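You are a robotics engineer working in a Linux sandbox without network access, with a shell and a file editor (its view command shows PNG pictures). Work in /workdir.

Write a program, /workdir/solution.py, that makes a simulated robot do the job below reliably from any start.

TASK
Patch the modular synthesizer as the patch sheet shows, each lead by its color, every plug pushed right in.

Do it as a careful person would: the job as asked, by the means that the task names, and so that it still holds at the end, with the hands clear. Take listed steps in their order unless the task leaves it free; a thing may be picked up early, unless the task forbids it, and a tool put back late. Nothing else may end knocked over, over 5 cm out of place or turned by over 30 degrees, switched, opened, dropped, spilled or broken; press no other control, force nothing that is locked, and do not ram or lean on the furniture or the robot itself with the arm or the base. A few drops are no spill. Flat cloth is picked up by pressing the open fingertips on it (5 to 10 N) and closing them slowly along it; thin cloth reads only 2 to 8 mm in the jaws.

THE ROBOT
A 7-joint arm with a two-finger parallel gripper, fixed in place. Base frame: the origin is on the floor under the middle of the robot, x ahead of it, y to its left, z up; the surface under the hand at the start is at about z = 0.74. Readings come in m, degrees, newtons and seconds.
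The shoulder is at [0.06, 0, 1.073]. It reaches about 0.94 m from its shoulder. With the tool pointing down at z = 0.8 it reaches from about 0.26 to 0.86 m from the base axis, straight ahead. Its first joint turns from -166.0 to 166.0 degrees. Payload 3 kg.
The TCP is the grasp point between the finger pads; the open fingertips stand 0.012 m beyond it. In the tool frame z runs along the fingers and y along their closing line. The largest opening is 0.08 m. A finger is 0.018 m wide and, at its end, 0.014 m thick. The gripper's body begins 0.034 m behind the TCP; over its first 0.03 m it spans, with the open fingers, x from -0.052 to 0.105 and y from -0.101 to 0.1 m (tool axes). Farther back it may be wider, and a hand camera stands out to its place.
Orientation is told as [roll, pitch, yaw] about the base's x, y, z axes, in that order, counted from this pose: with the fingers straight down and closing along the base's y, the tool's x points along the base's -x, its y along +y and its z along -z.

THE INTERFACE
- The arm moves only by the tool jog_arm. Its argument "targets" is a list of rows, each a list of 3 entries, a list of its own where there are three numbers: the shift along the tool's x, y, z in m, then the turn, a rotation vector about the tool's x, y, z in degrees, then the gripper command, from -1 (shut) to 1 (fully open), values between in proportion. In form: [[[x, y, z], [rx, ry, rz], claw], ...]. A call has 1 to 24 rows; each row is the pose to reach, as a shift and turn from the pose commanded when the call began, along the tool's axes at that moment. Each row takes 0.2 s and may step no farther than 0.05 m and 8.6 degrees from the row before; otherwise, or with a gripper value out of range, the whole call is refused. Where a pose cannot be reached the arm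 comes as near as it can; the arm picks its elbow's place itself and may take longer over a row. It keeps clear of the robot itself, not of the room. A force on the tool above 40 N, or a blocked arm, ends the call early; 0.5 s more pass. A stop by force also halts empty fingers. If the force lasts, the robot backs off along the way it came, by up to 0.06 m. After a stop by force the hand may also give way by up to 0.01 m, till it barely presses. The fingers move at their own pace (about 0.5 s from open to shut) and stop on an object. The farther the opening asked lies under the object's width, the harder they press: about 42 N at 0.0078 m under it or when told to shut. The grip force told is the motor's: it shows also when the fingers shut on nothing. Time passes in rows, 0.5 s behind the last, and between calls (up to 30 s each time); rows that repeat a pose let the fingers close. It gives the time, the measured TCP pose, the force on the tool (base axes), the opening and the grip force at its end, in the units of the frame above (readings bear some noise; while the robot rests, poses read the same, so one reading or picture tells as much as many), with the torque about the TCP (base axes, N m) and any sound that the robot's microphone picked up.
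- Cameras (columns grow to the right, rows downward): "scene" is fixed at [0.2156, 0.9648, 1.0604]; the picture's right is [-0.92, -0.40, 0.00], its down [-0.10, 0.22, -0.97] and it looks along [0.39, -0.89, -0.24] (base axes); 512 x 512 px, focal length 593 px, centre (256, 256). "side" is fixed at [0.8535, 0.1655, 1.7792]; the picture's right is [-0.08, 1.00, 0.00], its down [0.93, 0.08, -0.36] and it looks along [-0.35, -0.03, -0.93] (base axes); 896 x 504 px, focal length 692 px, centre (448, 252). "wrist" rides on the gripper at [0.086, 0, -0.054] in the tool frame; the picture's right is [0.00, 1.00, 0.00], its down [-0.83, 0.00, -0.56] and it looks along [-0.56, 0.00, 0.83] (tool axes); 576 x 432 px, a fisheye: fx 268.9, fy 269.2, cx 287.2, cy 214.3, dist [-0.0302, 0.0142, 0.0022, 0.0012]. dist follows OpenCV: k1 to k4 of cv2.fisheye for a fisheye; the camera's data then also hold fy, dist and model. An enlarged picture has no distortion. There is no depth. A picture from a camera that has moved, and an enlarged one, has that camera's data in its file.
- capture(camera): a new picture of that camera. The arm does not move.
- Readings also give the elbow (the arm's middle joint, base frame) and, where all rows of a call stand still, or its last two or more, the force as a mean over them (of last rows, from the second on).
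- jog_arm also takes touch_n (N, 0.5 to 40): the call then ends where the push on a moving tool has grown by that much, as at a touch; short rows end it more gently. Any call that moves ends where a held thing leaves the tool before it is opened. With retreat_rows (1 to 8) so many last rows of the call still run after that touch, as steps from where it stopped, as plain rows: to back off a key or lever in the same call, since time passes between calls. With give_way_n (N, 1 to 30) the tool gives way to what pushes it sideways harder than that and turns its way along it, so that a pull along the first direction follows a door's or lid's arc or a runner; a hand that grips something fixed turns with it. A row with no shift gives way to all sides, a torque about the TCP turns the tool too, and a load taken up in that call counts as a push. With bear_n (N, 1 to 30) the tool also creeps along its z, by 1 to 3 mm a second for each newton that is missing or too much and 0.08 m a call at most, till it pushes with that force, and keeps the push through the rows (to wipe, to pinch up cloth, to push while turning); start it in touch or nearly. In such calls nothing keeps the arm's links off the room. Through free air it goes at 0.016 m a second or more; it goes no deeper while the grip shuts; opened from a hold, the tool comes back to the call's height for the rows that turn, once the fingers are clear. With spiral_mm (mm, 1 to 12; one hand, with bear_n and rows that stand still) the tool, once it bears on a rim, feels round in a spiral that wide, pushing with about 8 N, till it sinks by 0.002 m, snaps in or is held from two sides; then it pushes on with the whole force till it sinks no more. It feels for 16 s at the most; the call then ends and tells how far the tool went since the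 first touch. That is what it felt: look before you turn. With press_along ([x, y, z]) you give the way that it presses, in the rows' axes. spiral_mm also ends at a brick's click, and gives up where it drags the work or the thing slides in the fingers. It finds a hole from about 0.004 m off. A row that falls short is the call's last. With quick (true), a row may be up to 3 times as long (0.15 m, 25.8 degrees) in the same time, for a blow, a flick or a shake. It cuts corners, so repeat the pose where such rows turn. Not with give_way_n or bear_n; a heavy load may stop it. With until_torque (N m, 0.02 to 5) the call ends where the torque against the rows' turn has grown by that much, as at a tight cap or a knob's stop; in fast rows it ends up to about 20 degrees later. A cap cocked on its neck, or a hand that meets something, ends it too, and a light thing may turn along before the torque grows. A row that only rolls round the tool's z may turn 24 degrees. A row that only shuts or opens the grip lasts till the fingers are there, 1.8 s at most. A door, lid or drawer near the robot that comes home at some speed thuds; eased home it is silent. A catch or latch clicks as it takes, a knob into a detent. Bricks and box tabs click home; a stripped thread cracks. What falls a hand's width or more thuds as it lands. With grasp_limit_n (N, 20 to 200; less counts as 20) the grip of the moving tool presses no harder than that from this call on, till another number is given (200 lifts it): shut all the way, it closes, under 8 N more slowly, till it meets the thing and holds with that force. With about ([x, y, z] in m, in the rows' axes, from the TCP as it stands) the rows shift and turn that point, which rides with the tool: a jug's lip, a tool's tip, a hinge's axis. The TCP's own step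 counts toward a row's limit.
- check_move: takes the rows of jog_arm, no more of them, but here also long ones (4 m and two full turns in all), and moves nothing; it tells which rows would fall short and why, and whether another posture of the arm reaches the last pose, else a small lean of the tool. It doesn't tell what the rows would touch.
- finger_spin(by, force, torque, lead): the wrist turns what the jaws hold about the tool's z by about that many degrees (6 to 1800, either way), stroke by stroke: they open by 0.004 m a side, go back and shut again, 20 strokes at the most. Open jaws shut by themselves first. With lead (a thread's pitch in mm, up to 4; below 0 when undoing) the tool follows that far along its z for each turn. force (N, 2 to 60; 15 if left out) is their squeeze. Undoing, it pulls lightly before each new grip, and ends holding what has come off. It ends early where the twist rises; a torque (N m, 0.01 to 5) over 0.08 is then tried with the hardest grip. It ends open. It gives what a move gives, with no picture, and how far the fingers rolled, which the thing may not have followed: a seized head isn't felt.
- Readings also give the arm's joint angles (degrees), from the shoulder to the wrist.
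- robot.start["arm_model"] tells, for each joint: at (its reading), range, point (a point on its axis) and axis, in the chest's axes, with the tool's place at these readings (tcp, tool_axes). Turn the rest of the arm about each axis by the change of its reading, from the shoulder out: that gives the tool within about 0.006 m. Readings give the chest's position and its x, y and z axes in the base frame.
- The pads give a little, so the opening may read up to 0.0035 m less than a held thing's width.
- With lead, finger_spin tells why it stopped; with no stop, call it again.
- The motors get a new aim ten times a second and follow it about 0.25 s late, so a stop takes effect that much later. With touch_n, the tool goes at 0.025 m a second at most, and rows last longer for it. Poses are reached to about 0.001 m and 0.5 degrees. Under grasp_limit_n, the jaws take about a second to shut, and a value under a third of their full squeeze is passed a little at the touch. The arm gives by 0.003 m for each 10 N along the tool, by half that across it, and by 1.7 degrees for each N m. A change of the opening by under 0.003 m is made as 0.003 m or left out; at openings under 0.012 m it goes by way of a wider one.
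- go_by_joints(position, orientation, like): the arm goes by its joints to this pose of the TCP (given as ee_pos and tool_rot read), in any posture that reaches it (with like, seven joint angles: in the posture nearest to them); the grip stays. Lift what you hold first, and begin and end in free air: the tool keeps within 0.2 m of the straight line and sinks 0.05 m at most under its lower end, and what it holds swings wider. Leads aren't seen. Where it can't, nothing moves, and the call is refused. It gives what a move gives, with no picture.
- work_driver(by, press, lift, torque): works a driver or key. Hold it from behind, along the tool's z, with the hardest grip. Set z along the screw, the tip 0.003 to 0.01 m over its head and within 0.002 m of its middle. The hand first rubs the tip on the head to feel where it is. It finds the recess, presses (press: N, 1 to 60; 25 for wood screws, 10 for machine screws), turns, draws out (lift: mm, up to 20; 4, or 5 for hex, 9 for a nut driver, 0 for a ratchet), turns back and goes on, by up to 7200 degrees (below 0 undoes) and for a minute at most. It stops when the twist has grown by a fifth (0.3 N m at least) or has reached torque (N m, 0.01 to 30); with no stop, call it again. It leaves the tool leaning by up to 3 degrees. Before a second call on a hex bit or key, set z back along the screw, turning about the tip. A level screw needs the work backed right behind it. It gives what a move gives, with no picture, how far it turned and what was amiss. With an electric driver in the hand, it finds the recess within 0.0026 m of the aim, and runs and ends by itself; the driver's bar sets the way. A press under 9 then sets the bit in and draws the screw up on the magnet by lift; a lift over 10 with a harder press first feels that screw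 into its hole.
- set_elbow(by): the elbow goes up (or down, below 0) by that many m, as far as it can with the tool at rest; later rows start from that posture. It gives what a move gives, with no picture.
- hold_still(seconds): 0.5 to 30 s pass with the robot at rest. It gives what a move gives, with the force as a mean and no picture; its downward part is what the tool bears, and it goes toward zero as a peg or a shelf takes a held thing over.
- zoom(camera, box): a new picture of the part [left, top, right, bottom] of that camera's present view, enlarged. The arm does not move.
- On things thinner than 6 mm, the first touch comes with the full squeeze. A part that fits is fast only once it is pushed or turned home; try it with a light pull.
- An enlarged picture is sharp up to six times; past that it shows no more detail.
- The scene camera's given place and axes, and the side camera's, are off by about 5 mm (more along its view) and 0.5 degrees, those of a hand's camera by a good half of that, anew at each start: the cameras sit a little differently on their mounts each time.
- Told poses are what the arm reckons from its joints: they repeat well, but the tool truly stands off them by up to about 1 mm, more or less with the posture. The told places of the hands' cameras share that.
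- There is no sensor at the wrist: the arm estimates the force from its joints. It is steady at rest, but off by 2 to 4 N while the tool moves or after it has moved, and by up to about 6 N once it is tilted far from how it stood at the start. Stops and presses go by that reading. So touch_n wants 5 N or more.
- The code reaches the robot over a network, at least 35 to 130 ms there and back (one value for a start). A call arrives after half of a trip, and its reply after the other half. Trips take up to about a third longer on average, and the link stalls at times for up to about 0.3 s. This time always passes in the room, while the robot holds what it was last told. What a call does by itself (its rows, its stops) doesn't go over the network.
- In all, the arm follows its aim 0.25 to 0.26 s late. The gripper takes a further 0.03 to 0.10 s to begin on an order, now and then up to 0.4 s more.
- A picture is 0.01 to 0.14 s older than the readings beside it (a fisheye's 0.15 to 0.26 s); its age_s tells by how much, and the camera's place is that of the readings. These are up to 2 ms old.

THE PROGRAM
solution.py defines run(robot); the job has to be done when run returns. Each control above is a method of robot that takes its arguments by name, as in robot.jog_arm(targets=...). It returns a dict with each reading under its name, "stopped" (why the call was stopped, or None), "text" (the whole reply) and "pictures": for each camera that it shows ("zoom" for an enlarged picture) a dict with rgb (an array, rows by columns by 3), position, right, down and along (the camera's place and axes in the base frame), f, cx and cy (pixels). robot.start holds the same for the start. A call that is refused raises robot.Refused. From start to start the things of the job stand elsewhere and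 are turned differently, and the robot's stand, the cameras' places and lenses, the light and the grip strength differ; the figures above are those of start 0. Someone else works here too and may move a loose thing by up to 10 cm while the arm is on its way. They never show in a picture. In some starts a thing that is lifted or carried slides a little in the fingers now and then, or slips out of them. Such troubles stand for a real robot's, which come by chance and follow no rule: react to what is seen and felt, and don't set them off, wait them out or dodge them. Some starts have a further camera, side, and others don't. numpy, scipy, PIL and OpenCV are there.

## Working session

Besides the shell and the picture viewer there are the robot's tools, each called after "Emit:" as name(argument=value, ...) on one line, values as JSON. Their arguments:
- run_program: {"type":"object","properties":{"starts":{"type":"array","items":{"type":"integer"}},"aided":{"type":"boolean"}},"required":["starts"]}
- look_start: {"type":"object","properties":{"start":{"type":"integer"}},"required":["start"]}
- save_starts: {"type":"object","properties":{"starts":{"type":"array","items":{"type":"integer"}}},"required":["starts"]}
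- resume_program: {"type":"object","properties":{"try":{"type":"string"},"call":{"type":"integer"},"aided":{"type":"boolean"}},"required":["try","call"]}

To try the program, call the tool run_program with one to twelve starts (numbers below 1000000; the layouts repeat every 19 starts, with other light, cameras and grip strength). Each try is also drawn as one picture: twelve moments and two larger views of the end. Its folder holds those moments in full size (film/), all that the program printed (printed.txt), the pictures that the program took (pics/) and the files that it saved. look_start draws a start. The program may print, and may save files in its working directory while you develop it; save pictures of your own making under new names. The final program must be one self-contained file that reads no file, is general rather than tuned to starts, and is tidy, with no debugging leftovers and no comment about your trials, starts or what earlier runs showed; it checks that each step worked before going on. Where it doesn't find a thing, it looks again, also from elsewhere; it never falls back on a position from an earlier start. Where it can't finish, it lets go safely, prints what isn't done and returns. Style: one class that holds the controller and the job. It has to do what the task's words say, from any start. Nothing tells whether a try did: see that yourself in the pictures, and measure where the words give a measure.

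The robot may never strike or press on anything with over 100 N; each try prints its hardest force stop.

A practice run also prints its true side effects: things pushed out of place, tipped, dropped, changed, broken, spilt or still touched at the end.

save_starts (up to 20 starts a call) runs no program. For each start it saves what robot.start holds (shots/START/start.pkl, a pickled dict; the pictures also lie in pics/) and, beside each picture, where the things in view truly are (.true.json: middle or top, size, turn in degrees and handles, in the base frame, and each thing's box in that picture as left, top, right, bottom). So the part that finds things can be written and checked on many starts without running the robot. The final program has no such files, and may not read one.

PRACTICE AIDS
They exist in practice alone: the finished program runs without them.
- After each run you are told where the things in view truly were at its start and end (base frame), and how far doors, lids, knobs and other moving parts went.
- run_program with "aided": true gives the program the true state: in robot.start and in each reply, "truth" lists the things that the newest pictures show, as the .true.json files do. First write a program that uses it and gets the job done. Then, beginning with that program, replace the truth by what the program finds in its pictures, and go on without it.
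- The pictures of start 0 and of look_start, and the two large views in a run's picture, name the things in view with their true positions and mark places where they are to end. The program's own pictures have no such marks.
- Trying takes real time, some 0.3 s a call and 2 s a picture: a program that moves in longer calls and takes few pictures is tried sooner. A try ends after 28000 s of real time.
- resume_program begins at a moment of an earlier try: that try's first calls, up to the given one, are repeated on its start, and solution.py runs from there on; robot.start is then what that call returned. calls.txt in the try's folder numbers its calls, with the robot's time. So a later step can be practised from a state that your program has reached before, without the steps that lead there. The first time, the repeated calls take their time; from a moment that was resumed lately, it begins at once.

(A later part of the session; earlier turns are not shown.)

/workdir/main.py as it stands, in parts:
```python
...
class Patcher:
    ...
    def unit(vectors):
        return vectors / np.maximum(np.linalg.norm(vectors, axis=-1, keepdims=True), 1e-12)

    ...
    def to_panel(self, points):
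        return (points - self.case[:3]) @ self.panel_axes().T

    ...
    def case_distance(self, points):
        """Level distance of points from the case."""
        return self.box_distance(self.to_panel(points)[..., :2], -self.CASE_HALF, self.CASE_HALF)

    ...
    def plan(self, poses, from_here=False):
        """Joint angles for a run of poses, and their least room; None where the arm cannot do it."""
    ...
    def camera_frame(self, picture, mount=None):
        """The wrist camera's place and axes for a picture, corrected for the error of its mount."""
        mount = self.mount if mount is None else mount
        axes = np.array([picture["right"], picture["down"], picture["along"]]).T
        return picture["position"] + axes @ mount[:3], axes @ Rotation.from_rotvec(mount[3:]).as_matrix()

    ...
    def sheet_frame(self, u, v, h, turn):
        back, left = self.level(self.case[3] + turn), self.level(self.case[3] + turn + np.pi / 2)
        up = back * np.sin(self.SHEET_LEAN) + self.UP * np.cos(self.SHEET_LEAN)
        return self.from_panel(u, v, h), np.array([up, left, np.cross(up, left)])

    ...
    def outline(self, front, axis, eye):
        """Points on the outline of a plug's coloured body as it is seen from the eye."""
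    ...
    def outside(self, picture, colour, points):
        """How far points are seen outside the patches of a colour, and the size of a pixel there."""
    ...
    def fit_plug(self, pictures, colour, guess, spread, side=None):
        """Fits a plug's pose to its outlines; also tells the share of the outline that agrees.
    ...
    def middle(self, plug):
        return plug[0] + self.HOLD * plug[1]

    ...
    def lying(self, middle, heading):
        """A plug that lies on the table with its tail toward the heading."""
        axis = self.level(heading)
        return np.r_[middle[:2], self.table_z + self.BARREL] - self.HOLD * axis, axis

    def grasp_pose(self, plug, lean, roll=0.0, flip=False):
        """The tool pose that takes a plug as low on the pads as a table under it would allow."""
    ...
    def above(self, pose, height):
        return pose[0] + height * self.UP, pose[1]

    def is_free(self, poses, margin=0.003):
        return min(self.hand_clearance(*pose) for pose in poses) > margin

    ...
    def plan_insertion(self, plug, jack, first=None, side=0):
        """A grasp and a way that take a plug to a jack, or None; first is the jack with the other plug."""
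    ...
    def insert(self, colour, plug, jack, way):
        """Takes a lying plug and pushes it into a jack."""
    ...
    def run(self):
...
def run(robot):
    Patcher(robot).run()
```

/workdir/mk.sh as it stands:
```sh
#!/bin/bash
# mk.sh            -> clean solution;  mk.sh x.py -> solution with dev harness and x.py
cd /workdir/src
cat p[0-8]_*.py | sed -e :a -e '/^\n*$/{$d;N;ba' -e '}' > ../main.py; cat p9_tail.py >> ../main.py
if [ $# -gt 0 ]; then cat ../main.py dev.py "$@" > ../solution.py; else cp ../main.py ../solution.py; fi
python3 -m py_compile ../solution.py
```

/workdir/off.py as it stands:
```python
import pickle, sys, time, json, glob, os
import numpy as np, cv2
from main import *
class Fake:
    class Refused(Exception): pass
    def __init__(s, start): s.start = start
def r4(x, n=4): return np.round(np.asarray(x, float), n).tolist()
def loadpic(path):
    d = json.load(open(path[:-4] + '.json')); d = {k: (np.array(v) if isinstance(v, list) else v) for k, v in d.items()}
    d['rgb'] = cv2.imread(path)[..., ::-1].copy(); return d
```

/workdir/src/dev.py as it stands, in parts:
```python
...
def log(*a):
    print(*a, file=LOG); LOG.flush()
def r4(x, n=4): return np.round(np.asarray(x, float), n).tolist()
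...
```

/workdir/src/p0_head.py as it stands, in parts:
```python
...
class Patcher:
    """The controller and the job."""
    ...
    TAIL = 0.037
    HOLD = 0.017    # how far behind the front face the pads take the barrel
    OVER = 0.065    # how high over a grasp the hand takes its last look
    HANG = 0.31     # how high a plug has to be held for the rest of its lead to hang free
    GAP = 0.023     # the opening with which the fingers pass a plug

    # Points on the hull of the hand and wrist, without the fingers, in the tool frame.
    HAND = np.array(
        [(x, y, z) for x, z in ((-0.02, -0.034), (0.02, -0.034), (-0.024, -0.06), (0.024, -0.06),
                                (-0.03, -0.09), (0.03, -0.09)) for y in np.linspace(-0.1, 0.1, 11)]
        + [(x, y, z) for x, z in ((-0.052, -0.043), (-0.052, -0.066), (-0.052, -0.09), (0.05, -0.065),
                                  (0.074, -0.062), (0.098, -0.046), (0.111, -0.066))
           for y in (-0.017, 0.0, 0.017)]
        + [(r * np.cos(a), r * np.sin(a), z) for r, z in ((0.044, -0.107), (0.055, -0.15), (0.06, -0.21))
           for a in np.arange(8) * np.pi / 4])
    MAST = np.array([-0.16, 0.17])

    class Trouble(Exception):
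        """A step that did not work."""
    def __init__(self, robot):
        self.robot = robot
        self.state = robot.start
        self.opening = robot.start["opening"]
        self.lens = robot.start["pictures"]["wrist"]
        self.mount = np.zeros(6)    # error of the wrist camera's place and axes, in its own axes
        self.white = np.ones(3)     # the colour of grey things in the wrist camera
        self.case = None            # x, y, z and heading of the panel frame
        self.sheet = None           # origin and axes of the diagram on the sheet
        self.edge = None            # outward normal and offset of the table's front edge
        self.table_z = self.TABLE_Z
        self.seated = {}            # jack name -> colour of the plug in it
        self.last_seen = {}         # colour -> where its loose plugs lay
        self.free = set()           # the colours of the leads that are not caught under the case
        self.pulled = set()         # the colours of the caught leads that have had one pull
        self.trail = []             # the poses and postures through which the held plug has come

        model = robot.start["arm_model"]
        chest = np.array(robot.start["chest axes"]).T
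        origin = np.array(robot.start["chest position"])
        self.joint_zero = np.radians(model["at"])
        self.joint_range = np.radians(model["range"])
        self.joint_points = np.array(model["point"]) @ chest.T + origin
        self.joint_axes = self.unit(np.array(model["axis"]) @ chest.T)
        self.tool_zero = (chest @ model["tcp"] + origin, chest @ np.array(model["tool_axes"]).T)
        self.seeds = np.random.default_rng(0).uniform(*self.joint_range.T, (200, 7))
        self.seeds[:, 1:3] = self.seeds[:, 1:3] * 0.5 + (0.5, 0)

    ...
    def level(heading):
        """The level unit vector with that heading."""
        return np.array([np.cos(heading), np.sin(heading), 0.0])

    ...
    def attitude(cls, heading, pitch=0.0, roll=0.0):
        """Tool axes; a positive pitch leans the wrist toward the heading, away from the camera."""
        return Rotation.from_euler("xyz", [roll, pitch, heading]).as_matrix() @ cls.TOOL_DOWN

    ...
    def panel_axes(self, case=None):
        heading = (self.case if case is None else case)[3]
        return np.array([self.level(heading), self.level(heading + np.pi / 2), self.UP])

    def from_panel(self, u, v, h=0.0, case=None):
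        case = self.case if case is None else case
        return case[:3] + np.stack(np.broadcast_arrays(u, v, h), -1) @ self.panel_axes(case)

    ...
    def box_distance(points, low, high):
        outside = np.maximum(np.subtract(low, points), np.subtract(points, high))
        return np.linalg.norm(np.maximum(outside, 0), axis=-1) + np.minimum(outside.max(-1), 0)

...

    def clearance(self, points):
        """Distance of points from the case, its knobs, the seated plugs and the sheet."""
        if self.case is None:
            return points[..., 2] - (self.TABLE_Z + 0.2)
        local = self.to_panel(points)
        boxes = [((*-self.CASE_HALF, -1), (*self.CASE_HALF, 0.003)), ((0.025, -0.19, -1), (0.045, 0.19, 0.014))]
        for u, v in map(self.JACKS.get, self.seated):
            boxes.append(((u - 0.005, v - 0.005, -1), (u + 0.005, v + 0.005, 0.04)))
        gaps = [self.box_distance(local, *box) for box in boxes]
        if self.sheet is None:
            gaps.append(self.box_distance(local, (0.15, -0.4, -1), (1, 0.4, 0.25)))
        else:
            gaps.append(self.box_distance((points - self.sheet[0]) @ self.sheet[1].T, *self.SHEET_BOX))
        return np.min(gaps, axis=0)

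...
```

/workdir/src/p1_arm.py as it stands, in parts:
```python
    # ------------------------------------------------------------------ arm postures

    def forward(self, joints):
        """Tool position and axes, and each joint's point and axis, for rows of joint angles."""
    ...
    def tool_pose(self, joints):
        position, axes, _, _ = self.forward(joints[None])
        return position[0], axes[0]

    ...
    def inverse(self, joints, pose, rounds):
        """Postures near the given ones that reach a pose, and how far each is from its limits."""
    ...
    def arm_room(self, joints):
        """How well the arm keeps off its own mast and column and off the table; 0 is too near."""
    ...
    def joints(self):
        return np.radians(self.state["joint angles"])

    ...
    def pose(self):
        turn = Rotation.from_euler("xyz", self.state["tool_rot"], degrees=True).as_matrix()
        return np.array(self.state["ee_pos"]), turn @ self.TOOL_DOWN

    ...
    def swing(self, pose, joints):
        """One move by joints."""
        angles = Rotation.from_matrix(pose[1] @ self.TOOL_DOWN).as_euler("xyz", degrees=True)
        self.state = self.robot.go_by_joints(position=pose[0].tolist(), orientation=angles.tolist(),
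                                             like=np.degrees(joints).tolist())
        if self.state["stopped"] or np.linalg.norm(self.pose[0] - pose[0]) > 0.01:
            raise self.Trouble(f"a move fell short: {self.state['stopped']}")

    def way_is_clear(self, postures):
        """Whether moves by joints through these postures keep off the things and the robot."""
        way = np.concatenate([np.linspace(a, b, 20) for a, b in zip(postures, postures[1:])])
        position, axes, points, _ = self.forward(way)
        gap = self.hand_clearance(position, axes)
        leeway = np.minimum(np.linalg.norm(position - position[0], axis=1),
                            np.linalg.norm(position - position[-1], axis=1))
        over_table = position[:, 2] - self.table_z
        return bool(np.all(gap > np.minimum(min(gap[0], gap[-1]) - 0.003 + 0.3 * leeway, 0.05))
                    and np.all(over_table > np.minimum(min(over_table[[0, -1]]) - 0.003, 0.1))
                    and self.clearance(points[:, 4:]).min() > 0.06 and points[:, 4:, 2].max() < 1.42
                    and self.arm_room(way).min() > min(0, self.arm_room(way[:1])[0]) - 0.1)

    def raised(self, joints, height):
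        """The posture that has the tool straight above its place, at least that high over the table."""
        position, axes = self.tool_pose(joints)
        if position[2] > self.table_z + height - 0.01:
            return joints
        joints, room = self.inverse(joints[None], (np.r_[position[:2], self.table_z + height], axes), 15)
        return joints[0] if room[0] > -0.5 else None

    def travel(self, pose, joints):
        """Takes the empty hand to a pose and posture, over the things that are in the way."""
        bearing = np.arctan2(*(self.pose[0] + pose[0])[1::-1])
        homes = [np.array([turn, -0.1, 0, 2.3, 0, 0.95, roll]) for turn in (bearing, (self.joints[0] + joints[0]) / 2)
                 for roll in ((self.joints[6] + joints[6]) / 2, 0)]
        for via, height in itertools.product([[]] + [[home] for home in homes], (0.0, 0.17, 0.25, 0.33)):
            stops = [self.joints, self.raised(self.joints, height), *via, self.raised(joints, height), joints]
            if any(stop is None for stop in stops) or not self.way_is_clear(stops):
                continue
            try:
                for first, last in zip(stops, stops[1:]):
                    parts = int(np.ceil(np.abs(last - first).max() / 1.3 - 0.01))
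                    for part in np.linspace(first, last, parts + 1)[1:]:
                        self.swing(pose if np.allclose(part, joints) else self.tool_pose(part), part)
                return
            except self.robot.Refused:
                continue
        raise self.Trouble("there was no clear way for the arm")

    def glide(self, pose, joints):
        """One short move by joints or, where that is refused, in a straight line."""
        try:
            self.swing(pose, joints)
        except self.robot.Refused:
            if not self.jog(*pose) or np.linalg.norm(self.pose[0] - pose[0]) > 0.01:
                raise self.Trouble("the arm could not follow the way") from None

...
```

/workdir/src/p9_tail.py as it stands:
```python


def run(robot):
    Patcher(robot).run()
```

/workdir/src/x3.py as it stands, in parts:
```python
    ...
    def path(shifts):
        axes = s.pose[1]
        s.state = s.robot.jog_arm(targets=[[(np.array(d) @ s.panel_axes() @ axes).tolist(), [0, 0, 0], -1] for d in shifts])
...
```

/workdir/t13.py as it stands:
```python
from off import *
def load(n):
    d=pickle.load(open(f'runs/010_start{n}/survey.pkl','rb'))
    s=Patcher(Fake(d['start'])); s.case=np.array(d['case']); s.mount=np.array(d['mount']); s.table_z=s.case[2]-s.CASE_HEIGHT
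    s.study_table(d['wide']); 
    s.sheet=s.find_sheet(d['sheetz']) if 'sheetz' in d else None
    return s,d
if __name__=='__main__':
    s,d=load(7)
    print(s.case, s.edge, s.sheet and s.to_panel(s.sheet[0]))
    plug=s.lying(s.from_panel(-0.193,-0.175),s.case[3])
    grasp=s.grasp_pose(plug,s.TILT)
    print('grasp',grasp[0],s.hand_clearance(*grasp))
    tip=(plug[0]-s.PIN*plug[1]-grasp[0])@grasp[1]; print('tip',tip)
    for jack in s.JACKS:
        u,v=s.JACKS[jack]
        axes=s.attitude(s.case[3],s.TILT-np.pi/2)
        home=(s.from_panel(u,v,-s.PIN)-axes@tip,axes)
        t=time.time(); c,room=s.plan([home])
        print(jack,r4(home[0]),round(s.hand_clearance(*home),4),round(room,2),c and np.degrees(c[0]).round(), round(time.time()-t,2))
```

```bash
cd /workdir; cat runs/01[45]*/log.txt | grep '^   \[' | sed 's/.*q\[[^]]*\]//' | grep -v 'zoom\|capture' | sed 's/[0-9.]\+/N/g' | sort | uniq -c | sort -rn | head -20 | cut -c1-200; cat runs/01[45]*/printed.txt | sed 's/^[a-z]* lead//' | sort | uniq -c | sort -rn; python3 - <<'P'
import json
d=json.load(open('shots/8/pics/000_side.true.json')) if __import__('os').path.exists('shots/8/pics/000_side.true.json') else None
import glob; print(glob.glob('shots/8/*')+glob.glob('shots/8/*/*'))
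print(str(d)[:900])
P
```

```text
   4777  
     73  stopped in row N: the force on the tool changed by as much  heard: snap
     67  stopped in row N: the force on the tool changed by as much a
     50  stopped in row N: the force on the tool changed by as much 
     18   heard: snap
     12    [N] go_by_joints REFUSED it found no way there; nothing moved
      3  stopped in row N: the force on the tool passed its limit at
      1  stopped in row N: the force on the tool passed its limit at heard: snap
      1   heard: thud, thud
     16 : no way was found to take the plug
     12 : there was no clear way for the arm
      7 : something was under the fingers
      6 : the plug did not go in
      5 : no loose plug was found
      4 8 seated
      3 : the jacks were not where they had been
      3 : a lead caught on something
      3 9 seated
      2 7 seated
      2 10 seated
      1 2 seated
['shots/8/start.pkl', 'shots/8/pics', 'shots/8/pics/000_wrist.true.json', 'shots/8/pics/000_scene.png', 'shots/8/pics/000_side.true.json', 'shots/8/pics/000_wrist.json', 'shots/8/pics/000_scene.json', 'shots/8/pics/000_scene.true.json', 'shots/8/pics/000_wrist.png', 'shots/8/pics/000_side.json', 'shots/8/pics/000_side.png']
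{'time_s': 0.0, 'things': [{'name': 'yellow patch lead', 'centre': [0.455, 0.323, 0.743], 'corners': [[0.501, 0.374, 0.742], [0.473, 0.389, 0.742], [0.397, 0.261, 0.746], [0.43, 0.242, 0.746]], 'top_z': 0.746, 'box': [490, 278, 521, 326]}, {'name': 'yellow patch plug', 'centre': [0.386, 0.241, 0.746], 'size': [0.012, 0.012, 0.051], 'yaw': -30.0, 'tilt': 90, 'foot_top_z': [0.74, 0.752], 'box': [483, 321, 493, 351]}, {'name': 'yellow patch plug', 'centre': [0.418, 0.222, 0.746], 'size': [0.012, 0.012, 0.051], 'yaw': -30.0, 'tilt': 90, 'foot_top_z': [0.74, 0.752], 'box': [505, 326, 514, 355]}, {'name': 'green patch lead', 'centre': [0.021, 0.753, 0.743], 'corners': [[0.061, 0.807, 0.742], [0.028, 0.82, 0.742], [-0.025, 0.682, 0.746], [0.01, 0.668, 0.746]], 'top_z': 0.746, 'box': [199, 100, 231, 171]}, {'name': 'green patch plug', 'centre': [-0.034, 0.66, 0.746], 'size': [0.012, 0.012, 0.051
```

```bash
cd /workdir; python3 - <<'P'
import json,glob,pickle
for n in (0,4):
    seen={}
    for f in glob.glob(f'shots/{n}/pics/*.true.json'):
        for t in json.load(open(f))['things']:
            if 'patch plug' not in t['name'] and 'lead' not in t['name']: seen[t['name']]={k:v for k,v in t.items() if k not in('box','name')}
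    for k,v in seen.items(): print(n,k,str(v)[:260])
P
python3 - <<'P'
import sys; sys.path.insert(0,'/workdir')
import os; os.chdir('/workdir')
os.system('./mk.sh x0.py')
from t13 import *
for n in (0,4):
    s,d=load(n); print(r4(s.case), s.sheet and (r4(s.sheet[0]), r4(s.sheet[1],2)), d.keys())
P
```

```text
0 modular synthesizer {'centre': [0.587, 0.159, 0.77], 'size': [0.41, 0.148, 0.06], 'yaw': -85.0, 'tilt': 0, 'foot_top_z': [0.74, 0.801]}
4 modular synthesizer {'centre': [0.542, 0.184, 0.77], 'size': [0.41, 0.148, 0.06], 'yaw': -107.0, 'tilt': 0, 'foot_top_z': [0.74, 0.8]}
[0.5864, 0.1596, 0.787, 0.0839] ([0.8413, 0.2442, 0.9182], [[0.5, -0.01, 0.87], [0.02, 1.0, 0.0], [-0.87, 0.02, 0.5]]) dict_keys(['start', 'case', 'mount', 'wide', 'sheet', 'sheetz', 'side', 'truth'])
[0.541, 0.1835, 0.7864, -0.3025] ([0.8171, 0.2298, 0.9173], [[0.5, -0.0, 0.87], [0.01, 1.0, 0.0], [-0.87, 0.01, 0.5]]) dict_keys(['start', 'case', 'mount', 'wide', 'sheet', 'sheetz', 'side', 'truth'])
```

```bash
cd /workdir; python3 - <<'P'
import re
p='src/p0_head.py'; s=open(p).read()
s=s.replace('''((-0.02, -0.034), (0.02, -0.034), (-0.024, -0.06), (0.024, -0.06),
                                (-0.03, -0.09), (0.03, -0.09)) for y in np.linspace(-0.1, 0.1, 11)]''','''((-0.02, -0.034), (0.0, -0.034), (0.02, -0.034), (-0.024, -0.06), (0.024, -0.06),
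                                (-0.03, -0.09), (0.03, -0.09)) for y in np.linspace(-0.1, 0.1, 26)]''')
open(p,'w').write(s)
P
./mk.sh x0.py
cat > lay.py <<'P'
from off import *
import t13
def layout(n):
    start=pickle.load(open(f'shots/{n}/start.pkl','rb'))
    T=[t for f in sorted(glob.glob(f'shots/{n}/pics/*.true.json')) for t in json.load(open(f))['things']]
    s=Patcher(Fake(start))
    t=[t for t in T if 'synth' in t['name']][0]
    h=np.radians(t['yaw']+90); b=np.arctan2(t['centre'][1],t['centre'][0])
    if np.cos(h-b)<0: h+=np.pi
    s.case=np.r_[t['centre'][:2],0.787,np.arctan2(np.sin(h),np.cos(h))]
    s.sheet=s.sheet_frame(0.26,0.06,0.13,0)
    s.edge=(-s.panel_axes()[0],-s.panel_axes()[0]@s.from_panel(-0.25,0))
    plugs={}
    for t in T:
        if 'patch plug' in t['name']:
            c=t['name'].split()[0]; L=plugs.setdefault(c,[])
            if all(np.linalg.norm(np.array(t['centre'])-p[0]-0.0115*p[1])>0.005 for p in L):
                a=s.level(np.radians(t['yaw']+90)); a*=np.sign(a@s.panel_axes()[0])
                L.append((np.array(t['centre'])-0.0115*a,a))
    return s,plugs
PATCH={'yellow':['SEQUENCER PITCH','OSCILLATOR PITCH'],'red':['OSCILLATOR RAMP','FILTER IN'],'blue':['FILTER OUT','AMPLIFIER IN'],'green':['SEQUENCER GATE','ENVELOPE GATE'],'purple':['ENVELOPE OUT','AMPLIFIER LEVEL']}
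P
cat > t16.py <<'P'
from lay import *
from multiprocessing import Pool
def f(n):
    s,plugs=layout(n); out=f'{n:2d} r{np.hypot(*s.case[:2]):.2f} d{np.degrees(s.case[3]-np.arctan2(s.case[1],s.case[0])):+3.0f} '
    for jack in sum(PATCH.values(),[]):
        best=None
        for turn in (0,.15,-.15,.3,-.3,.45,-.45,.6,-.6):
            rooms=[]
            for lean in (0.66,0.78):
                plug=s.lying(s.from_panel(-0.2,0),s.case[3]); grasp=s.grasp_pose(plug,lean)
                tip=(plug[0]-s.PIN*plug[1]-grasp[0])@grasp[1]
                axes=s.attitude(s.case[3]+turn,lean-np.pi/2)
                home=(s.from_panel(*s.JACKS[jack],-s.PIN)-axes@tip,axes)
                rooms.append(s.plan([home,s.above(home,0.05)])[1] if s.is_free([home],0) else -1)
            if max(rooms)>0.08: best=(turn,max(rooms)); break
        out+=f' {best[0]:+.2f}/{best[1]*100:2.0f}'.replace('+0.00','    0') if best else '    none '
    return out
print(*Pool(8).map(f,range(19)),sep='\n')
P
nproc; time OMP_NUM_THREADS=1 python3 t16.py
```

```text
2multiprocessing.pool.RemoteTraceback: 
"""
Traceback (most recent call last):
  File "/workdir/t16.py", line 4, in f
    s,plugs=layout(n); out=f'{n:2d} r{np.hypot(*s.case[:2]):.2f} d{np.degrees(s.case[3]-np.arctan2(s.case[1],s.case[0])):+3.0f} '
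            ~~~~~~^^^
  File "/workdir/lay.py", line 7, in layout
    t=[t for t in T if 'synth' in t['name']][0]
      ~~~~~~~~~~~~~~~~~~~~~~~~~~~~~~~~~~~~~~^^^
IndexError: list index out of range
"""

The above exception was the direct cause of the following exception:

Traceback (most recent call last):
  File "/workdir/t16.py", line 18, in <module>
    print(*Pool(8).map(f,range(19)),sep='\n')
           ~~~~~~~~~~~^^^^^^^^^^^^^
IndexError: list index out of range

real	0m6.687s
user	0m12.666s
sys	0m0.118s
```

```bash
cd /workdir; python3 - <<'P'
import pickle,json,glob
d=pickle.load(open('synths.pkl','rb')); print(type(d), len(d)); print(str(d)[:300])
for n in range(19):
    T=[t for f in sorted(glob.glob(f'shots/{n}/pics/*.true.json')) for t in json.load(open(f))['things']]
    if not any('synth' in t['name'] for t in T): print(n,set(t['name'] for t in T))
P
```

```text
<class 'dict'> 19
{0: (np.float64(0.5880000000000001), np.float64(0.15999999999999992), np.float64(4.0)), 1: (np.float64(0.54), np.float64(0.016000000000000014), np.float64(352.0)), 2: (np.float64(0.488), np.float64(0.44399999999999995), np.float64(40.0)), 3: (np.float64(0.28), np.float64(0.472), np.float64(56.0)), 4
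1 {'red patch plug', 'blue patch lead', 'blue patch plug', 'yellow patch lead', 'green patch plug', 'yellow patch plug', 'purple patch lead', 'purple patch plug', 'green patch lead', 'red patch lead'}
7 {'red patch plug', 'blue patch lead', 'blue patch plug', 'yellow patch lead', 'green patch plug', 'yellow patch plug', 'purple patch lead', 'purple patch plug', 'green patch lead', 'red patch lead'}
11 {'red patch plug', 'blue patch lead', 'blue patch plug', 'yellow patch lead', 'green patch plug', 'yellow patch plug', 'purple patch lead', 'purple patch plug', 'green patch lead', 'red patch lead'}
12 {'red patch plug', 'blue patch lead', 'blue patch plug', 'yellow patch lead', 'green patch plug', 'yellow patch plug', 'purple patch lead', 'purple patch plug', 'green patch lead', 'red patch lead'}
13 {'red patch plug', 'blue patch lead', 'blue patch plug', 'yellow patch lead', 'green patch plug', 'yellow patch plug', 'purple patch lead', 'purple patch plug', 'green patch lead', 'red patch lead'}
```

```bash
cd /workdir; python3 - <<'P'
s=open('lay.py').read()
s=s.replace("t=[t for t in T if 'synth' in t['name']][0]","k=pickle.load(open('synths.pkl','rb'))[n]; t=([t for t in T if 'synth' in t['name']]+[dict(centre=k,yaw=k[2]-90)])[0]")
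open('lay.py','w').write(s)
P
sed -i 's/Pool(8)/Pool(2)/' t16.py; time OMP_NUM_THREADS=1 python3 t16.py
```

```text
 0 r0.61 d-10      0/42     0/37     0/32     0/28     0/25     0/25     0/40     0/28     0/25     0/21
 1 r0.54 d-10      0/40     0/28     0/19     0/15     0/17     0/20     0/38     0/15     0/14     0/14
 2 r0.66 d -3      0/41     0/40     0/36     0/36     0/35     0/35     0/33     0/35     0/33     0/32
 3 r0.56 d+12      0/27     0/24     0/23     0/35     0/36     0/41     0/22     0/20     0/24     0/36
 4 r0.57 d-36      0/47     0/43     0/35     0/50     0/37     0/32     0/47     0/37     0/44     0/25
 5 r0.50 d +1      0/27     0/26     0/24     0/16     0/20     0/24     0/30     0/16     0/10     0/20
 6 r0.58 d +6      0/32     0/30     0/27     0/29     0/34     0/35     0/26     0/20     0/21     0/37
 7 r0.78 d -1      0/50     0/59     0/58     0/59     0/63     0/68     0/49     0/46     0/43     0/56
 8 r0.61 d -4      0/35     0/35     0/34     0/30     0/28     0/30     0/32     0/29     0/27     0/25
 9 r0.58 d-17      0/25     0/39     0/35     0/30     0/26     0/25     0/21     0/31     0/29     0/21
10 r0.67 d-24      0/38     0/34     0/30     0/41     0/31     0/34     0/19     0/29     0/39     0/27
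11 r0.72 d-13      0/37     0/35     0/43     0/35     0/36     0/43     0/44     0/42     0/35     0/36
12 r0.60 d -9      0/42     0/32     0/29     0/30     0/27     0/26     0/40     0/29     0/26     0/21
13 r0.55 d +1      0/32     0/28     0/28     0/22     0/23     0/29     0/26     0/20     0/17     0/24
14 r0.50 d-12      0/19     0/26     0/24     0/21     0/17     0/14     0/19     0/27     0/21 +0.15/10
15 r0.72 d +7      0/36     0/38     0/42     0/50     0/53     0/51     0/36     0/38     0/37     0/50
16 r0.54 d-17      0/16     0/42     0/39     0/23     0/19     0/18     0/27     0/35     0/25     0/13
17 r0.70 d -3      0/42     0/33     0/35     0/38     0/43     0/42     0/28     0/34     0/37     0/36
18 r0.57 d +6      0/29     0/30     0/27     0/27     0/32     0/35     0/26     0/20     0/20     0/35
real	0m8.411s
user	0m15.547s
sys	0m0.088s
```

```bash
cd /workdir; cat > t17.py <<'P'
from lay import *
for n in range(19):
    s,plugs=layout(n)
    T=[t for f in sorted(glob.glob(f'shots/{n}/pics/*.true.json')) for t in json.load(open(f))['things']]
    for c,L in plugs.items():
        lead=[t for t in T if t['name']==c+' patch lead']
        if not lead: continue
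        co=s.to_panel(np.array(lead[0]['corners']))[:,:2]
        d=-s.case_distance(np.concatenate([np.linspace(a,b,20) for a,b in zip(np.array(lead[0]['corners']),np.roll(lead[0]['corners'],1,0))])).min()
        if d>-0.005:
            o=np.mean([s.middle(p) for p in L],0); a=s.unit(np.mean([p[1] for p in L],0)); b=np.cross(s.UP,a)
            hp=np.array([o+x*a+y*b for x in np.linspace(0,0.175,20) for y in (-0.019,0.019)])
            feet=[s.from_panel(u,v)-o for u in (-0.055,0.055) for v in (-0.17,0.17)]
            ft=min(feet,key=lambda f:abs(f@b)+max(0,f@a-0.18))
            print(n,c,len(L),'true depth %.0f model %.0f'%(d*1000,-s.case_distance(hp).min()*1000),'o',r4(s.to_panel(o)[:2],3),'hd %.0f'%np.degrees(np.arctan2(*(a@s.panel_axes().T)[1::-1])),'foot',r4([ft@a,ft@b],3),'corners',r4(co[:2],3))
P
python3 t17.py
```

```text
0 yellow 2 true depth 53 model 61 o [-0.175, -0.198] hd 29 foot [0.118, -0.034] corners [[-0.021, -0.124], [-0.039, -0.101]]
2 yellow 2 true depth 6 model 39 o [-0.131, -0.174] hd -6 foot [0.075, 0.012] corners [[0.004, -0.263], [-0.111, -0.157]]
3 yellow 2 true depth 16 model 16 o [-0.211, -0.212] hd 1 foot [0.157, 0.039] corners [[-0.043, -0.221], [-0.046, -0.189]]
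4 blue 2 true depth 6 model 9 o [-0.241, 0.122] hd 2 foot [0.187, 0.042] corners [[-0.07, 0.145], [-0.224, 0.142]]
7 yellow 2 true depth -4 model -2 o [-0.209, -0.25] hd 8 foot [0.164, 0.058] corners [[-0.039, -0.237], [-0.047, -0.209]]
8 yellow 2 true depth 72 model 71 o [-0.161, -0.184] hd 12 foot [0.107, -0.009] corners [[0.006, -0.163], [-0.002, -0.132]]
11 blue 2 true depth 61 model 67 o [-0.17, 0.151] hd 2 foot [0.116, 0.015] corners [[0.001, 0.173], [-0.152, 0.171]]
12 blue 2 true depth 27 model 30 o [-0.18, 0.13] hd 25 foot [0.13, -0.016] corners [[-0.018, 0.193], [-0.031, 0.217]]
13 yellow 2 true depth 74 model 72 o [-0.159, -0.15] hd 14 foot [0.096, -0.044] corners [[0.01, -0.119], [-0.006, -0.091]]
14 blue 2 true depth 3 model 73 o [-0.12, 0.165] hd -23 foot [0.058, 0.03] corners [[-0.04, 0.277], [-0.066, 0.288]]
17 blue 2 true depth 57 model 64 o [-0.156, 0.172] hd -4 foot [0.101, 0.005] corners [[0.016, 0.148], [0.016, 0.176]]
```

```bash
cd /workdir; cat > t18.py <<'P'
from off import *
from multiprocessing import Pool
start=pickle.load(open('shots/0/start.pkl','rb'))
def f(run):
    out=[]
    D=pickle.load(open(run+'/looks.pkl','rb'))
    for i,d in enumerate([d for d in D if not d['opening']]):
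        s=Patcher(Fake(start)); s.white=d['white']; s.mount=d['mount']; s.case=d['case']
        pos,axes=d['pose']; held=d['guess']; pic=d['picture']; c=d['colour']
        if not d['truth']: continue
        t=min(d['truth'],key=lambda t:np.linalg.norm(t['centre']-pos))
        def ang(p): return np.degrees(np.arctan2(p[1]@s.unit(axes[:,0]*(1,1,0)),p[1][2]))
        res=[]
        for piv in (0,-0.35,0.35):
            a=Rotation.from_rotvec(piv*axes[:,1]).apply(held[1]); g=(s.middle(held)-s.HOLD*a,a)
            seen,share=s.fit_plug([pic],c,g,(0.003,0.001,0.001,0.005,0.15),axes[:,1])
            gaps=s.outside(pic,c,s.outline(*seen,s.camera_frame(pic)[0]))[0]
            res.append((np.log1p((gaps/0.00015)**2).mean(),ang(seen),share,(s.middle(seen)-s.middle(held))@s.unit(axes[:,0]*(1,1,0))*1000))
        b=min(res)
        gaps=s.outside(pic,c,s.outline(*d['seen'],s.camera_frame(pic)[0]))[0]
        e=(np.array(t['centre'])-(d['seen'][0]+0.0115*d['seen'][1]))@s.unit(axes[:,0]*(1,1,0))*1000
        out.append(f"{run[-7:]} {i} {c[:3]} truetilt {t.get('tilt',0):2d} e{e:+.1f} held {ang(held):+.0f} c0 {np.log1p((gaps/0.00015)**2).mean():.2f} | c {b[0]:.2f} ang {b[1]:+.0f} d{b[3]:+.1f}")
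    return out
R=sum(Pool(2).map(f,sorted(glob.glob('runs/01[45]_start*'))),[])
open('t18.out','w').write('\n'.join(R))
P
time OMP_NUM_THREADS=1 python3 t18.py; wc -l t18.out; awk '{print $5}' t18.out | sort -n | uniq -c | tr '\n' ';'; echo; awk '$5>3' t18.out; echo; awk '$5<=3' t18.out | awk 'NR%4==0'
```

```text
100 t18.out
     28 0;     55 1;      5 2;      5 3;      4 4;      2 5;      1 17;      1 39;
_start0 0 yel truetilt  4 e-0.8 held -0 c0 0.43 | c 0.41 ang +1 d+0.4
_start1 0 yel truetilt  5 e+4.2 held +0 c0 0.43 | c 0.46 ang +1 d+0.2
_start1 1 yel truetilt  4 e+1.2 held +0 c0 1.35 | c 0.74 ang +0 d-1.5
_start1 2 blu truetilt  4 e+2.4 held +0 c0 1.80 | c 1.16 ang -5 d-2.0
_start5 1 yel truetilt 17 e+1.2 held +0 c0 1.46 | c 1.41 ang -14 d+3.1
_start5 9 pur truetilt 39 e-0.1 held -0 c0 3.25 | c 1.66 ang -35 d-2.0
_start6 4 red truetilt  5 e+0.4 held -0 c0 0.52 | c 0.39 ang -1 d-0.9
_start6 8 pur truetilt  4 e+0.5 held +0 c0 1.43 | c 0.93 ang -4 d-1.8

_start0 4 red truetilt  3 e+0.5 held +0 c0 0.61 | c 0.50 ang +1 d+0.8
_start7 0 blu truetilt  1 e-0.4 held -1 c0 1.41 | c 1.05 ang +1 d-1.8
_start7 4 red truetilt  0 e+0.1 held +0 c0 0.75 | c 0.52 ang +9 d-1.6
_start7 8 pur truetilt  0 e+0.4 held +0 c0 1.31 | c 1.07 ang +3 d-1.3
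start10 1 blu truetilt  1 e+0.3 held +0 c0 1.79 | c 1.20 ang +4 d-2.4
start10 5 red truetilt  0 e-0.1 held +1 c0 0.60 | c 0.31 ang +7 d-1.7
start10 9 pur truetilt  1 e-0.0 held +0 c0 1.54 | c 1.17 ang +5 d-1.9
start11 3 red truetilt  3 e+0.6 held -0 c0 0.31 | c 0.28 ang -1 d+0.6
start11 7 pur truetilt  1 e+0.2 held +1 c0 1.24 | c 0.66 ang +8 d-2.0
_start2 3 red truetilt  1 e+0.8 held -0 c0 0.86 | c 0.69 ang +5 d-1.3
_start2 7 pur truetilt  1 e+0.5 held -0 c0 1.25 | c 1.21 ang +3 d+0.1
_start3 2 yel truetilt  0 e-0.7 held +0 c0 0.85 | c 0.49 ang -0 d+1.3
_start3 6 red truetilt  1 e-0.3 held +0 c0 0.73 | c 0.61 ang +6 d-2.1
_start4 0 blu truetilt  1 e+0.5 held -0 c0 0.94 | c 0.89 ang +1 d-0.3
_start4 4 gre truetilt  1 e+0.5 held -0 c0 1.81 | c 1.35 ang +8 d-1.7
_start5 2 yel truetilt  1 e-0.8 held +0 c0 0.41 | c 0.40 ang +1 d+0.1
_start5 6 red truetilt  1 e-0.6 held +0 c0 0.36 | c 0.31 ang +2 d-0.5
_start6 1 blu truetilt  1 e-0.7 held +0 c0 1.57 | c 1.26 ang +7 d-1.1
_start6 6 gre truetilt  1 e-0.2 held -0 c0 1.58 | c 1.22 ang +6 d-1.4
_start8 1 blu truetilt  0 e-0.0 held +0 c0 0.86 | c 0.82 ang +6 d-0.0
_start8 5 gre truetilt  1 e-0.6 held -0 c0 1.29 | c 1.17 ang +3 d-1.0
_start9 1 red truetilt  1 e+0.6 held +0 c0 0.78 | c 0.63 ang +8 d-1.2
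_start9 5 yel truetilt  1 e-0.7 held +0 c0 0.45 | c 0.38 ang +2 d-0.8
real	0m9.707s
user	0m17.877s
sys	0m0.664s
```

```bash
cd /workdir; python3 - <<'P'
import re
def show(run,idx):
    L=open(f'runs/{run}/log.txt').read().split('\n')
    H=[i for i,l in enumerate(L) if l.startswith('HELD')]
    for k in idx:
        i=H[k]; out=[]
        for l in L[i+2:]:
            if l.startswith('push_in'): break
            m=re.search(r'p\[[^,]*, [^,]*, ([^]]*)\].*F\[[^,]*, [^,]*, ([^]]*)\] op(\S*)',l)
            if m: out.append(f"{(float(m[1])-0.787)*1000:.1f}/{m[2]}"+('S' if 'stopped' in l else '')+('*' if 'snap' in l else ''))
        st=next((l for l in L[i:] if l.startswith('stands_in')),'')
        print(run[-7:],k,' '.join(out[-9:]),st[-8:])
show('015_start10',range(3)); show('015_start5',range(10)); show('015_start2',range(2)); show('015_start8',range(2));show('015_start3',range(2));show('015_start9',range(2))
P
```

```text
start10 0 33.8/1.7 24.6/5.0 17.7/1.7S* 17.8/0.9  -0.27) 
start10 1 34.8/3.6 26.2/0.6S 17.7/1.7S* 17.7/2.7  -0.08) 
start10 2 34.7/1.3 25.7/4.7 17.5/2.9S* 17.5/2.0  -0.46) 
_start5 0 36.9/1.5 26.5/5.0 17.4/2.3S* 17.4/4.9 , None) 
_start5 1 37.8/0.3 39.1/-0.6 37.4/-0.6 32.2/-1.6S 38.3/-1.3 38.2/-2.0 37.7/-1.5 32.2/-1.8S 37.6/-1.6 , 4.53) 
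_start5 2 36.4/-0.3 28.9/0.1S 15.6/19.4 15.6/8.5 14.0/6.1S 14.0/0.5 , 4.53) 
_start5 3 36.4/-1.1 26.5/1.3 17.6/-0.9S* 17.7/-0.4  -0.16) 
_start5 4 36.7/-1.7 29.1/-1.0S 16.0/16.7 16.0/8.4 14.2/-3.8S 14.1/0.2 , 4.59) 
_start5 5 37.3/-0.1 27.6/2.4 14.9/-0.5S* 14.9/-1.1  -0.03) 
_start5 6 37.6/-2.7 27.8/2.3 14.2/20.6* 14.2/11.4  -0.08) 
_start5 7 36.7/-1.3 27.8/2.0 15.2/24.9* 15.3/12.1  -0.29) 
_start5 8 37.7/-0.3 27.5/3.4 20.6/4.4S* 20.6/5.3 , 0.13) 
_start5 9 37.2/-1.7 28.4/-1.5S 15.6/20.0 15.5/9.7 14.0/0.5S 14.1/0.5 , None) 
_start2 0 34.2/0.6 25.4/5.3 17.4/5.4S* 17.4/2.2  -0.99) 
_start2 1 34.2/0.4 25.9/4.5 17.8/4.0S* 17.8/5.5  -0.19) 
_start8 0 34.8/1.3 26.3/1.4S 17.4/0.7S* 17.4/0.9  -0.45) 
_start8 1 35.7/2.0 26.4/5.4 17.8/1.7S* 17.9/2.1 , -0.6) 
_start3 0 35.3/2.5 27.2/7.1 18.2/1.9S* 18.2/2.6  -0.23) 
_start3 1 35.4/3.0 28.3/7.3 21.4/1.6S 21.5/1.1 20.6/1.3S 20.7/1.8  -0.06) 
_start9 0 35.4/0.4 25.8/1.2 18.3/0.6S* 18.3/0.6  -0.16) 
_start9 1 34.7/-0.6 27.7/1.7S 16.2/22.3* 16.3/11.7 , 0.04) 
```

```bash
cd /workdir; python3 - <<'P'
p='src/p0_head.py'; s=open(p).read()
a=s.index("    def clearance(self, points):"); b=s.index("    # ------------------------------------------------------------------ arm postures") if "arm postures" in s else len(s)
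new='''    def clearance(self, points, loops=False):
        """Distance of points from the case, its knobs, the seated plugs and the sheet.

        With loops, the room that the patched leads take up counts too.
        """
        if self.case is None:
            return points[..., 2] - (self.TABLE_Z + 0.2)
        local = self.to_panel(points)
        boxes = [((*-self.CASE_HALF, -1), (*self.CASE_HALF, 0.003)), ((0.025, -0.19, -1), (0.045, 0.19, 0.014))]
        for u, v in map(self.JACKS.get, self.seated):
            boxes.append(((u, v - 0.01, -1), (0.15, v + 0.01, 0.08)) if loops else
                         ((u - 0.005, v - 0.005, -1), (u + 0.005, v + 0.005, 0.04)))
        gaps = [self.box_distance(local, *box) for box in boxes]
        if self.sheet is None:
            gaps.append(self.box_distance(local, (0.15, -0.4, -1), (1, 0.4, 0.25)))
        else:
            gaps.append(self.box_distance((points - self.sheet[0]) @ self.sheet[1].T, *self.SHEET_BOX))
        return np.min(gaps, axis=0)

    def hand_clearance(self, position, axes, loops=False):
        """Least distance of the hand from the things; the fingertips alone may be at a top."""
        fingers = [(x, side * (self.GAP / 2 + width), z) for x in (-0.009, 0.009) for side in (-1, 1)
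                   for width, z in ((0.0, 0.012), (0.014, 0.012), (0.019, -0.015))]
        points = np.asarray(position)[..., None, :] + np.r_[self.HAND, fingers] @ np.swapaxes(axes, -1, -2)
        points[..., len(self.HAND):, 2] += 0.005
        over_table = points[..., :len(self.HAND), 2].min(-1) - self.table_z
        return np.minimum(self.clearance(points, loops).min(-1), over_table)

'''
s=s[:a]+new+s[b:]
open(p,'w').write(s)
p='src/p1_arm.py'; s=open(p).read()
a=s.index("    def way_is_clear"); b=s.index("    def raised")
s=s[:a]+'''    def way_is_clear(self, postures):
        """Whether moves by joints through these postures keep off the things and the robot."""
        way = np.concatenate([np.linspace(a, b, 20) for a, b in zip(postures, postures[1:])])
        position, axes, points, _ = self.forward(way)
        from_ends = np.linalg.norm(position[:, None] - position[[0, -1]], axis=2)

        def keeps(room, enough, growth):
            """Less than enough room will do only near an end of the way that has as little."""
            return np.all(room > np.minimum((room[[0, -1]] - 0.003 + growth * from_ends).min(1), enough))

        return bool(keeps(self.arm_room(way) + 0.1, 0, 0) and keeps(position[:, 2] - self.table_z, 0.1, 0.2)
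                    and points[:, 4:, 2].max() < 1.42 and self.clearance(points[:, 4:]).min() > 0.06
                    and keeps(self.hand_clearance(position, axes, loops=True), 0.05, 0.2))

'''+s[b:]
open(p,'w').write(s)
P
./mk.sh x0.py
cat > t19.py <<'P'
from lay import *
import re
s,_=layout(4); s0,d=t13.load(4); s.sheet=s0.sheet
s.state=dict(s.state); q0=np.radians([7,-11,-6,162,154,-25,-98]); s.state['joint angles']=np.degrees(q0)
p,a=s.tool_pose(q0); s.state['ee_pos']=p; s.state['tool_rot']=Rotation.from_matrix(a@s.TOOL_DOWN).as_euler('xyz',degrees=True)
plug=s.lying(s.from_panel(-0.106,-0.328),s.case[3]-0.1)
way=s.plan_insertion(plug,'OSCILLATOR RAMP',side=1)
q1=way[1]; print(np.degrees(q1).round(), s.arm_room(np.array([q0,q1])))
for via in ([],[np.array([-0.2,-0.1,0,2.3,0,0.95,0])]):
  for h in (0,0.25,0.33):
    st=[q0,s.raised(q0,h),*via,s.raised(q1,h),q1]
    if any(x is None for x in st): print('none'); continue
    w=np.concatenate([np.linspace(a,b,20) for a,b in zip(st,st[1:])]); pos,ax,pts,_=s.forward(w)
    print(h,len(via),s.arm_room(w).min().round(2),(pos[:,2].min()-0.74).round(3),s.hand_clearance(pos,ax).min().round(3),pts[:,4:,2].max().round(2),s.way_is_clear(st))
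P
python3 t19.py
```

```text
[-100.   48.   73.  144.  -42.   75.   38.] [0.3977219  0.91925444]
0 0 0.4 0.038 -0.008 1.1 False
none
none
0 1 0.4 0.057 0.03 1.24 False
none
none
```

```bash
cd /workdir; python3 - <<'P'
p='src/p1_arm.py'; s=open(p).read()
a=s.index("    def raised"); b=s.index("    def glide")
s=s[:a]+'''    def raised(self, joints, height):
        """The posture that has the tool above its place, at that height over the table if it can."""
        position, axes = self.tool_pose(joints)
        if position[2] > self.table_z + height - 0.01:
            return joints
        return self.inverse(joints[None], (np.r_[position[:2], self.table_z + height], axes), 15)[0][0]

    def ways_to(self, joints):
        """Runs of postures from the present one to another: plain ones first, then random detours."""
        bearing = np.arctan2(*(self.pose[0] + self.tool_pose(joints)[0])[1::-1])
        home = np.array([bearing, -0.1, 0, 2.3, 0, 0.95, (self.joints[6] + joints[6]) / 2])
        for detour in itertools.chain((0, 0, 0, 0), np.linspace(0.1, 1, 400)):
            ends = [self.raised(end, next(heights)) for end in (self.joints, joints)]

    def travel(self, pose, joints):
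        """Takes the empty hand to a pose and posture, over the things that are in the way."""
        for _ in range(4):
            stops = next(filter(self.way_is_clear, self.ways_to(joints)), [])
            try:
                for first, last in zip(stops, stops[1:]):
                    parts = int(np.ceil(np.abs(last - first).max() / 1.3 - 0.01))
                    for part in np.linspace(first, last, parts + 1)[1:]:
                        self.swing(pose if np.allclose(part, joints) else self.tool_pose(part), part)
            except self.robot.Refused:
                continue
            if stops:
                return
        raise self.Trouble("there was no clear way for the arm")

'''+s[b:]
a=s.index("    def ways_to"); b=s.index("    def travel")
s=s[:a]+'''    def ways_to(self, joints, plain):
        """Runs of postures from the present one to another: plain ones if wanted, then random detours."""
        bearing = np.arctan2(*(self.pose[0] + self.tool_pose(joints)[0])[1::-1])
        home = np.array([bearing, -0.1, 0, 2.3, 0, 0.95, (self.joints[6] + joints[6]) / 2])
        ends = np.array([[self.raised(end, height) for end in (self.joints, joints)]
                         for height in (0.0, 0.17, 0.25, 0.33)])
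        for via, (first, last) in itertools.product(([], [home]) * plain, ends):
            yield [self.joints, first, *via, last, joints]
        for spread in np.linspace(0.1, 0.6, 400):
            first, last = ends[self.random.integers(4, size=2), (0, 1)]
            vias = [end + self.random.uniform(0.3, 1) * (home - end) + self.random.normal(0, spread, 7)
                    for end in (first, last)]
            yield [self.joints, first, *np.clip(vias, *(self.joint_range + (0.15, -0.15)).T), last, joints]

'''+s[b:]
s=s.replace('''        for _ in range(4):
            stops = next(filter(self.way_is_clear, self.ways_to(joints)), [])''','''        for plain in (True, True, False, False):
            stops = next(filter(self.way_is_clear, self.ways_to(joints, plain)), [])''')
open(p,'w').write(s)
p='src/p0_head.py'; s=open(p).read()
s=s.replace("        self.seeds = np.random.default_rng(0).uniform(","        self.random = np.random.default_rng(0)\n        self.seeds = self.random.uniform(")
open(p,'w').write(s)
P
./mk.sh x0.py
cat > t19.py <<'P'
from lay import *
import re
from multiprocessing import Pool
def f(n):
    s,_=layout(n); s.state=dict(s.state); s.seated={j:'red' for j in sum(PATCH.values(),[])[:6]}
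    L=open(glob.glob(f'runs/01[45]_start{n}/log.txt')[0]).read().split('\n')
    Q=[np.radians(eval(re.search(r'q(\[[^]]*\])',a)[1])) for a,b in zip(L,L[1:]) if 'q[' in a and 'go_' in a and ('zoom' in b or 'capture' in b)]
    rng=np.random.default_rng(n); out=[]
    for k in range(40):
        q0,q1=[Q[i] for i in rng.integers(len(Q),size=2)]
        s.state['joint angles']=np.degrees(q0)
        p,a=s.tool_pose(q0); s.state['ee_pos']=p; s.state['tool_rot']=Rotation.from_matrix(a@s.TOOL_DOWN).as_euler('xyz',degrees=True)
        out.append(next((i for i,w in enumerate(s.ways_to(q1,True)) if s.way_is_clear(w)),-1))
    return n,sum(o==0 for o in out),sum(0<o<8 for o in out),[o for o in out if o<0 or o>7]
print(*Pool(2).map(f,(1,3,4,5,9,7)),sep='\n')
P
time OMP_NUM_THREADS=1 python3 t19.py
```

```text
(1, 29, 11, [])
(3, 29, 10, [367])
(4, 28, 10, [108, 10])
(5, 25, 13, [313, 21])
(9, 27, 12, [33])
(7, 27, 12, [103])
real	0m7.646s
user	0m12.305s
sys	0m0.810s
```

```bash
cd /workdir; cat >> t19.py <<'P'
P
python3 - <<'P'
s=open('/workdir/t19.py').read()
s=s.replace("    return n,","""        if out[-1]<0 or out[-1]>30:
            print(n,out[-1],np.degrees(q0).round(),np.degrees(q1).round(),[r4(s.to_panel(s.tool_pose(q)[0]),2) for q in (q0,q1)])
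            for st in list(itertools.islice(s.ways_to(q1,True),8))[4::3]:
                w=np.concatenate([np.linspace(a,b,20) for a,b in zip(st,st[1:])]); pos,ax,pts,_=s.forward(w)
                m=lambda x:(round(float(x.min()),3),int(x.argmin()),round(float(x[0]),3),round(float(x[-1]),3))
                print('   arm',m(s.arm_room(w)),'z',m(pos[:,2]-0.74),'hand',m(s.hand_clearance(pos,ax,True)),pts[:,4:,2].max().round(2),s.clearance(pts[:,4:]).min().round(3))
    return n,""")
open('/workdir/t19b.py','w').write(s)
P
OMP_NUM_THREADS=1 python3 t19b.py
```

```text
4 108 [ 50. -18. -69. 152. -30.  41. -18.] [-67. -59. 110. 154. -11. -15.  91.] [[-0.0, -0.31, 0.13], [-0.05, 0.01, 0.06]]
   arm (0.082, 52, 1.092, 0.488) z (0.11, 59, 0.174, 0.11) hand (0.039, 59, 0.124, 0.039) 1.27 0.135
   arm (-0.084, 62, 1.092, 0.488) z (0.11, 79, 0.174, 0.11) hand (0.037, 78, 0.124, 0.039) 1.3 0.135
5 313 [ 69. -52. -68. 166. -58.  60.  36.] [ -65.   83.   70.  157. -143.   42.   55.] [[-0.25, -0.26, 0.13], [-0.05, -0.13, 0.07]]
   arm (0.283, 53, 0.616, 0.682) z (-0.062, 52, 0.176, 0.119) hand (-0.051, 51, 0.188, 0.033) 1.25 0.082
   arm (0.571, 19, 0.616, 0.682) z (0.025, 49, 0.176, 0.119) hand (-0.012, 47, 0.188, 0.033) 1.32 0.075
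7 103 [-83.  26.  52. 120. -27.  49.  25.] [ -47.   63.   63.  113. -140.   43.  101.] [[-0.24, -0.32, 0.13], [-0.05, 0.13, 0.07]]
   arm (0.831, 57, 1.49, 0.861) z (0.063, 54, 0.175, 0.113) hand (0.012, 55, 0.189, 0.034) 1.24 0.122
   arm (0.861, 79, 1.49, 0.861) z (0.113, 79, 0.175, 0.113) hand (0.032, 78, 0.189, 0.034) 1.28 0.136
3 367 [-21.  15.  57. 154. -36.  22.  70.] [ 92.   8. -33. 156.  20.  11. -11.] [[-0.13, -0.01, 0.04], [-0.1, 0.06, 0.05]]
   arm (0.875, 59, 1.036, 0.875) z (0.086, 0, 0.086, 0.1) hand (0.037, 27, 0.039, 0.045) 1.24 0.146
   arm (0.875, 79, 1.036, 0.875) z (0.086, 0, 0.086, 0.1) hand (0.028, 4, 0.039, 0.045) 1.28 0.146
9 33 [-13.  55.  32.  79. -44.  91. -17.] [ -23.   77.   76.  142. -146.   78.  104.] [[0.05, -0.46, 0.03], [-0.02, 0.06, 0.06]]
   arm (0.507, 53, 1.106, 0.881) z (-0.024, 53, 0.079, 0.11) hand (-0.054, 52, 0.081, 0.001) 1.24 0.041
   arm (0.881, 79, 1.106, 0.881) z (0.057, 50, 0.079, 0.11) hand (0.001, 78, 0.081, 0.001) 1.28 0.097
(1, 29, 11, [])
(3, 29, 10, [367])
(4, 28, 10, [108, 10])
(5, 25, 13, [313, 21])
(9, 27, 12, [33])
(7, 27, 12, [103])
```

```bash
cd /workdir; python3 - <<'P'
p='src/p1_arm.py'; s=open(p).read()
a=s.index("    def ways_to"); b=s.index("    def travel")
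s=s[:a]+'''    def ways_to(self, joints, plain):
        """Runs of postures from the present one to another: plain ones if wanted, then random detours."""
        bearing = np.arctan2(*(self.pose[0] + self.tool_pose(joints)[0])[1::-1])
        home = np.array([bearing, -0.1, 0, 2.3, 0, 0.95, (self.joints[6] + joints[6]) / 2])
        limits = (self.joint_range + (0.15, -0.15)).T
        detours = [[np.clip(home + self.random.normal(0, spread, 7), *limits)] for spread in np.linspace(0, 0.7, 30)]
        for via, parts, height in itertools.product([[]] * plain + detours, (1, 3), (0.0, 0.18, 0.26, 0.34)):
            corners = [self.joints, *via, joints]
            stops = [stop for pair in zip(corners, corners[1:]) for stop in np.linspace(*pair, parts + 1)[:-1]]
            yield [self.joints, *(self.raised(stop, height) for stop in stops + [joints]), joints]

'''+s[b:]
s=s.replace('''            return np.all(room > np.minimum((room[[0, -1]] - 0.003 + growth * from_ends).min(1), enough))''','''            at_ends = np.minimum(0.7 * room[[0, -1]], room[[0, -1]] - 0.01)
            return np.all(room > np.minimum((at_ends + growth * from_ends).min(1), enough))''')
s=s.replace("from_ends = np.linalg.norm(position[:, None] - position[[0, -1]], axis=2)","from_ends = np.linalg.norm(position[:, None, :2] - position[[0, -1], :2], axis=2)")
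s=s.replace("0.1, 0.2)","0.1, 0.3)").replace("0.05, 0.2))","0.05, 0.3))").replace("np.linspace(a, b, 20) for a, b in zip(postures","np.linspace(a, b, 12 if len(postures) > 4 else 20) for a, b in zip(postures")
s=s.replace("np.linspace(a, b, 12 if len(postures) > 4 else 20) for a, b in zip(postures, postures[1:])])","np.linspace(a, b, 2 + int(15 * np.abs(b - a).max()))\n                              for a, b in zip(postures, postures[1:])])")
open(p,'w').write(s)
P
./mk.sh x0.py; sed -i 's/range(40)/range(100)/; s/o>7\]/o>15]/; s/0<o<8/0<o<16/' t19.py; time OMP_NUM_THREADS=1 python3 t19.py
```

```text
(1, 72, 28, [])
(3, 73, 27, [])
(4, 83, 15, [32, 133])
(5, 64, 36, [])
(9, 63, 37, [])
(7, 68, 32, [])
real	0m4.552s
user	0m8.047s
sys	0m0.299s
```

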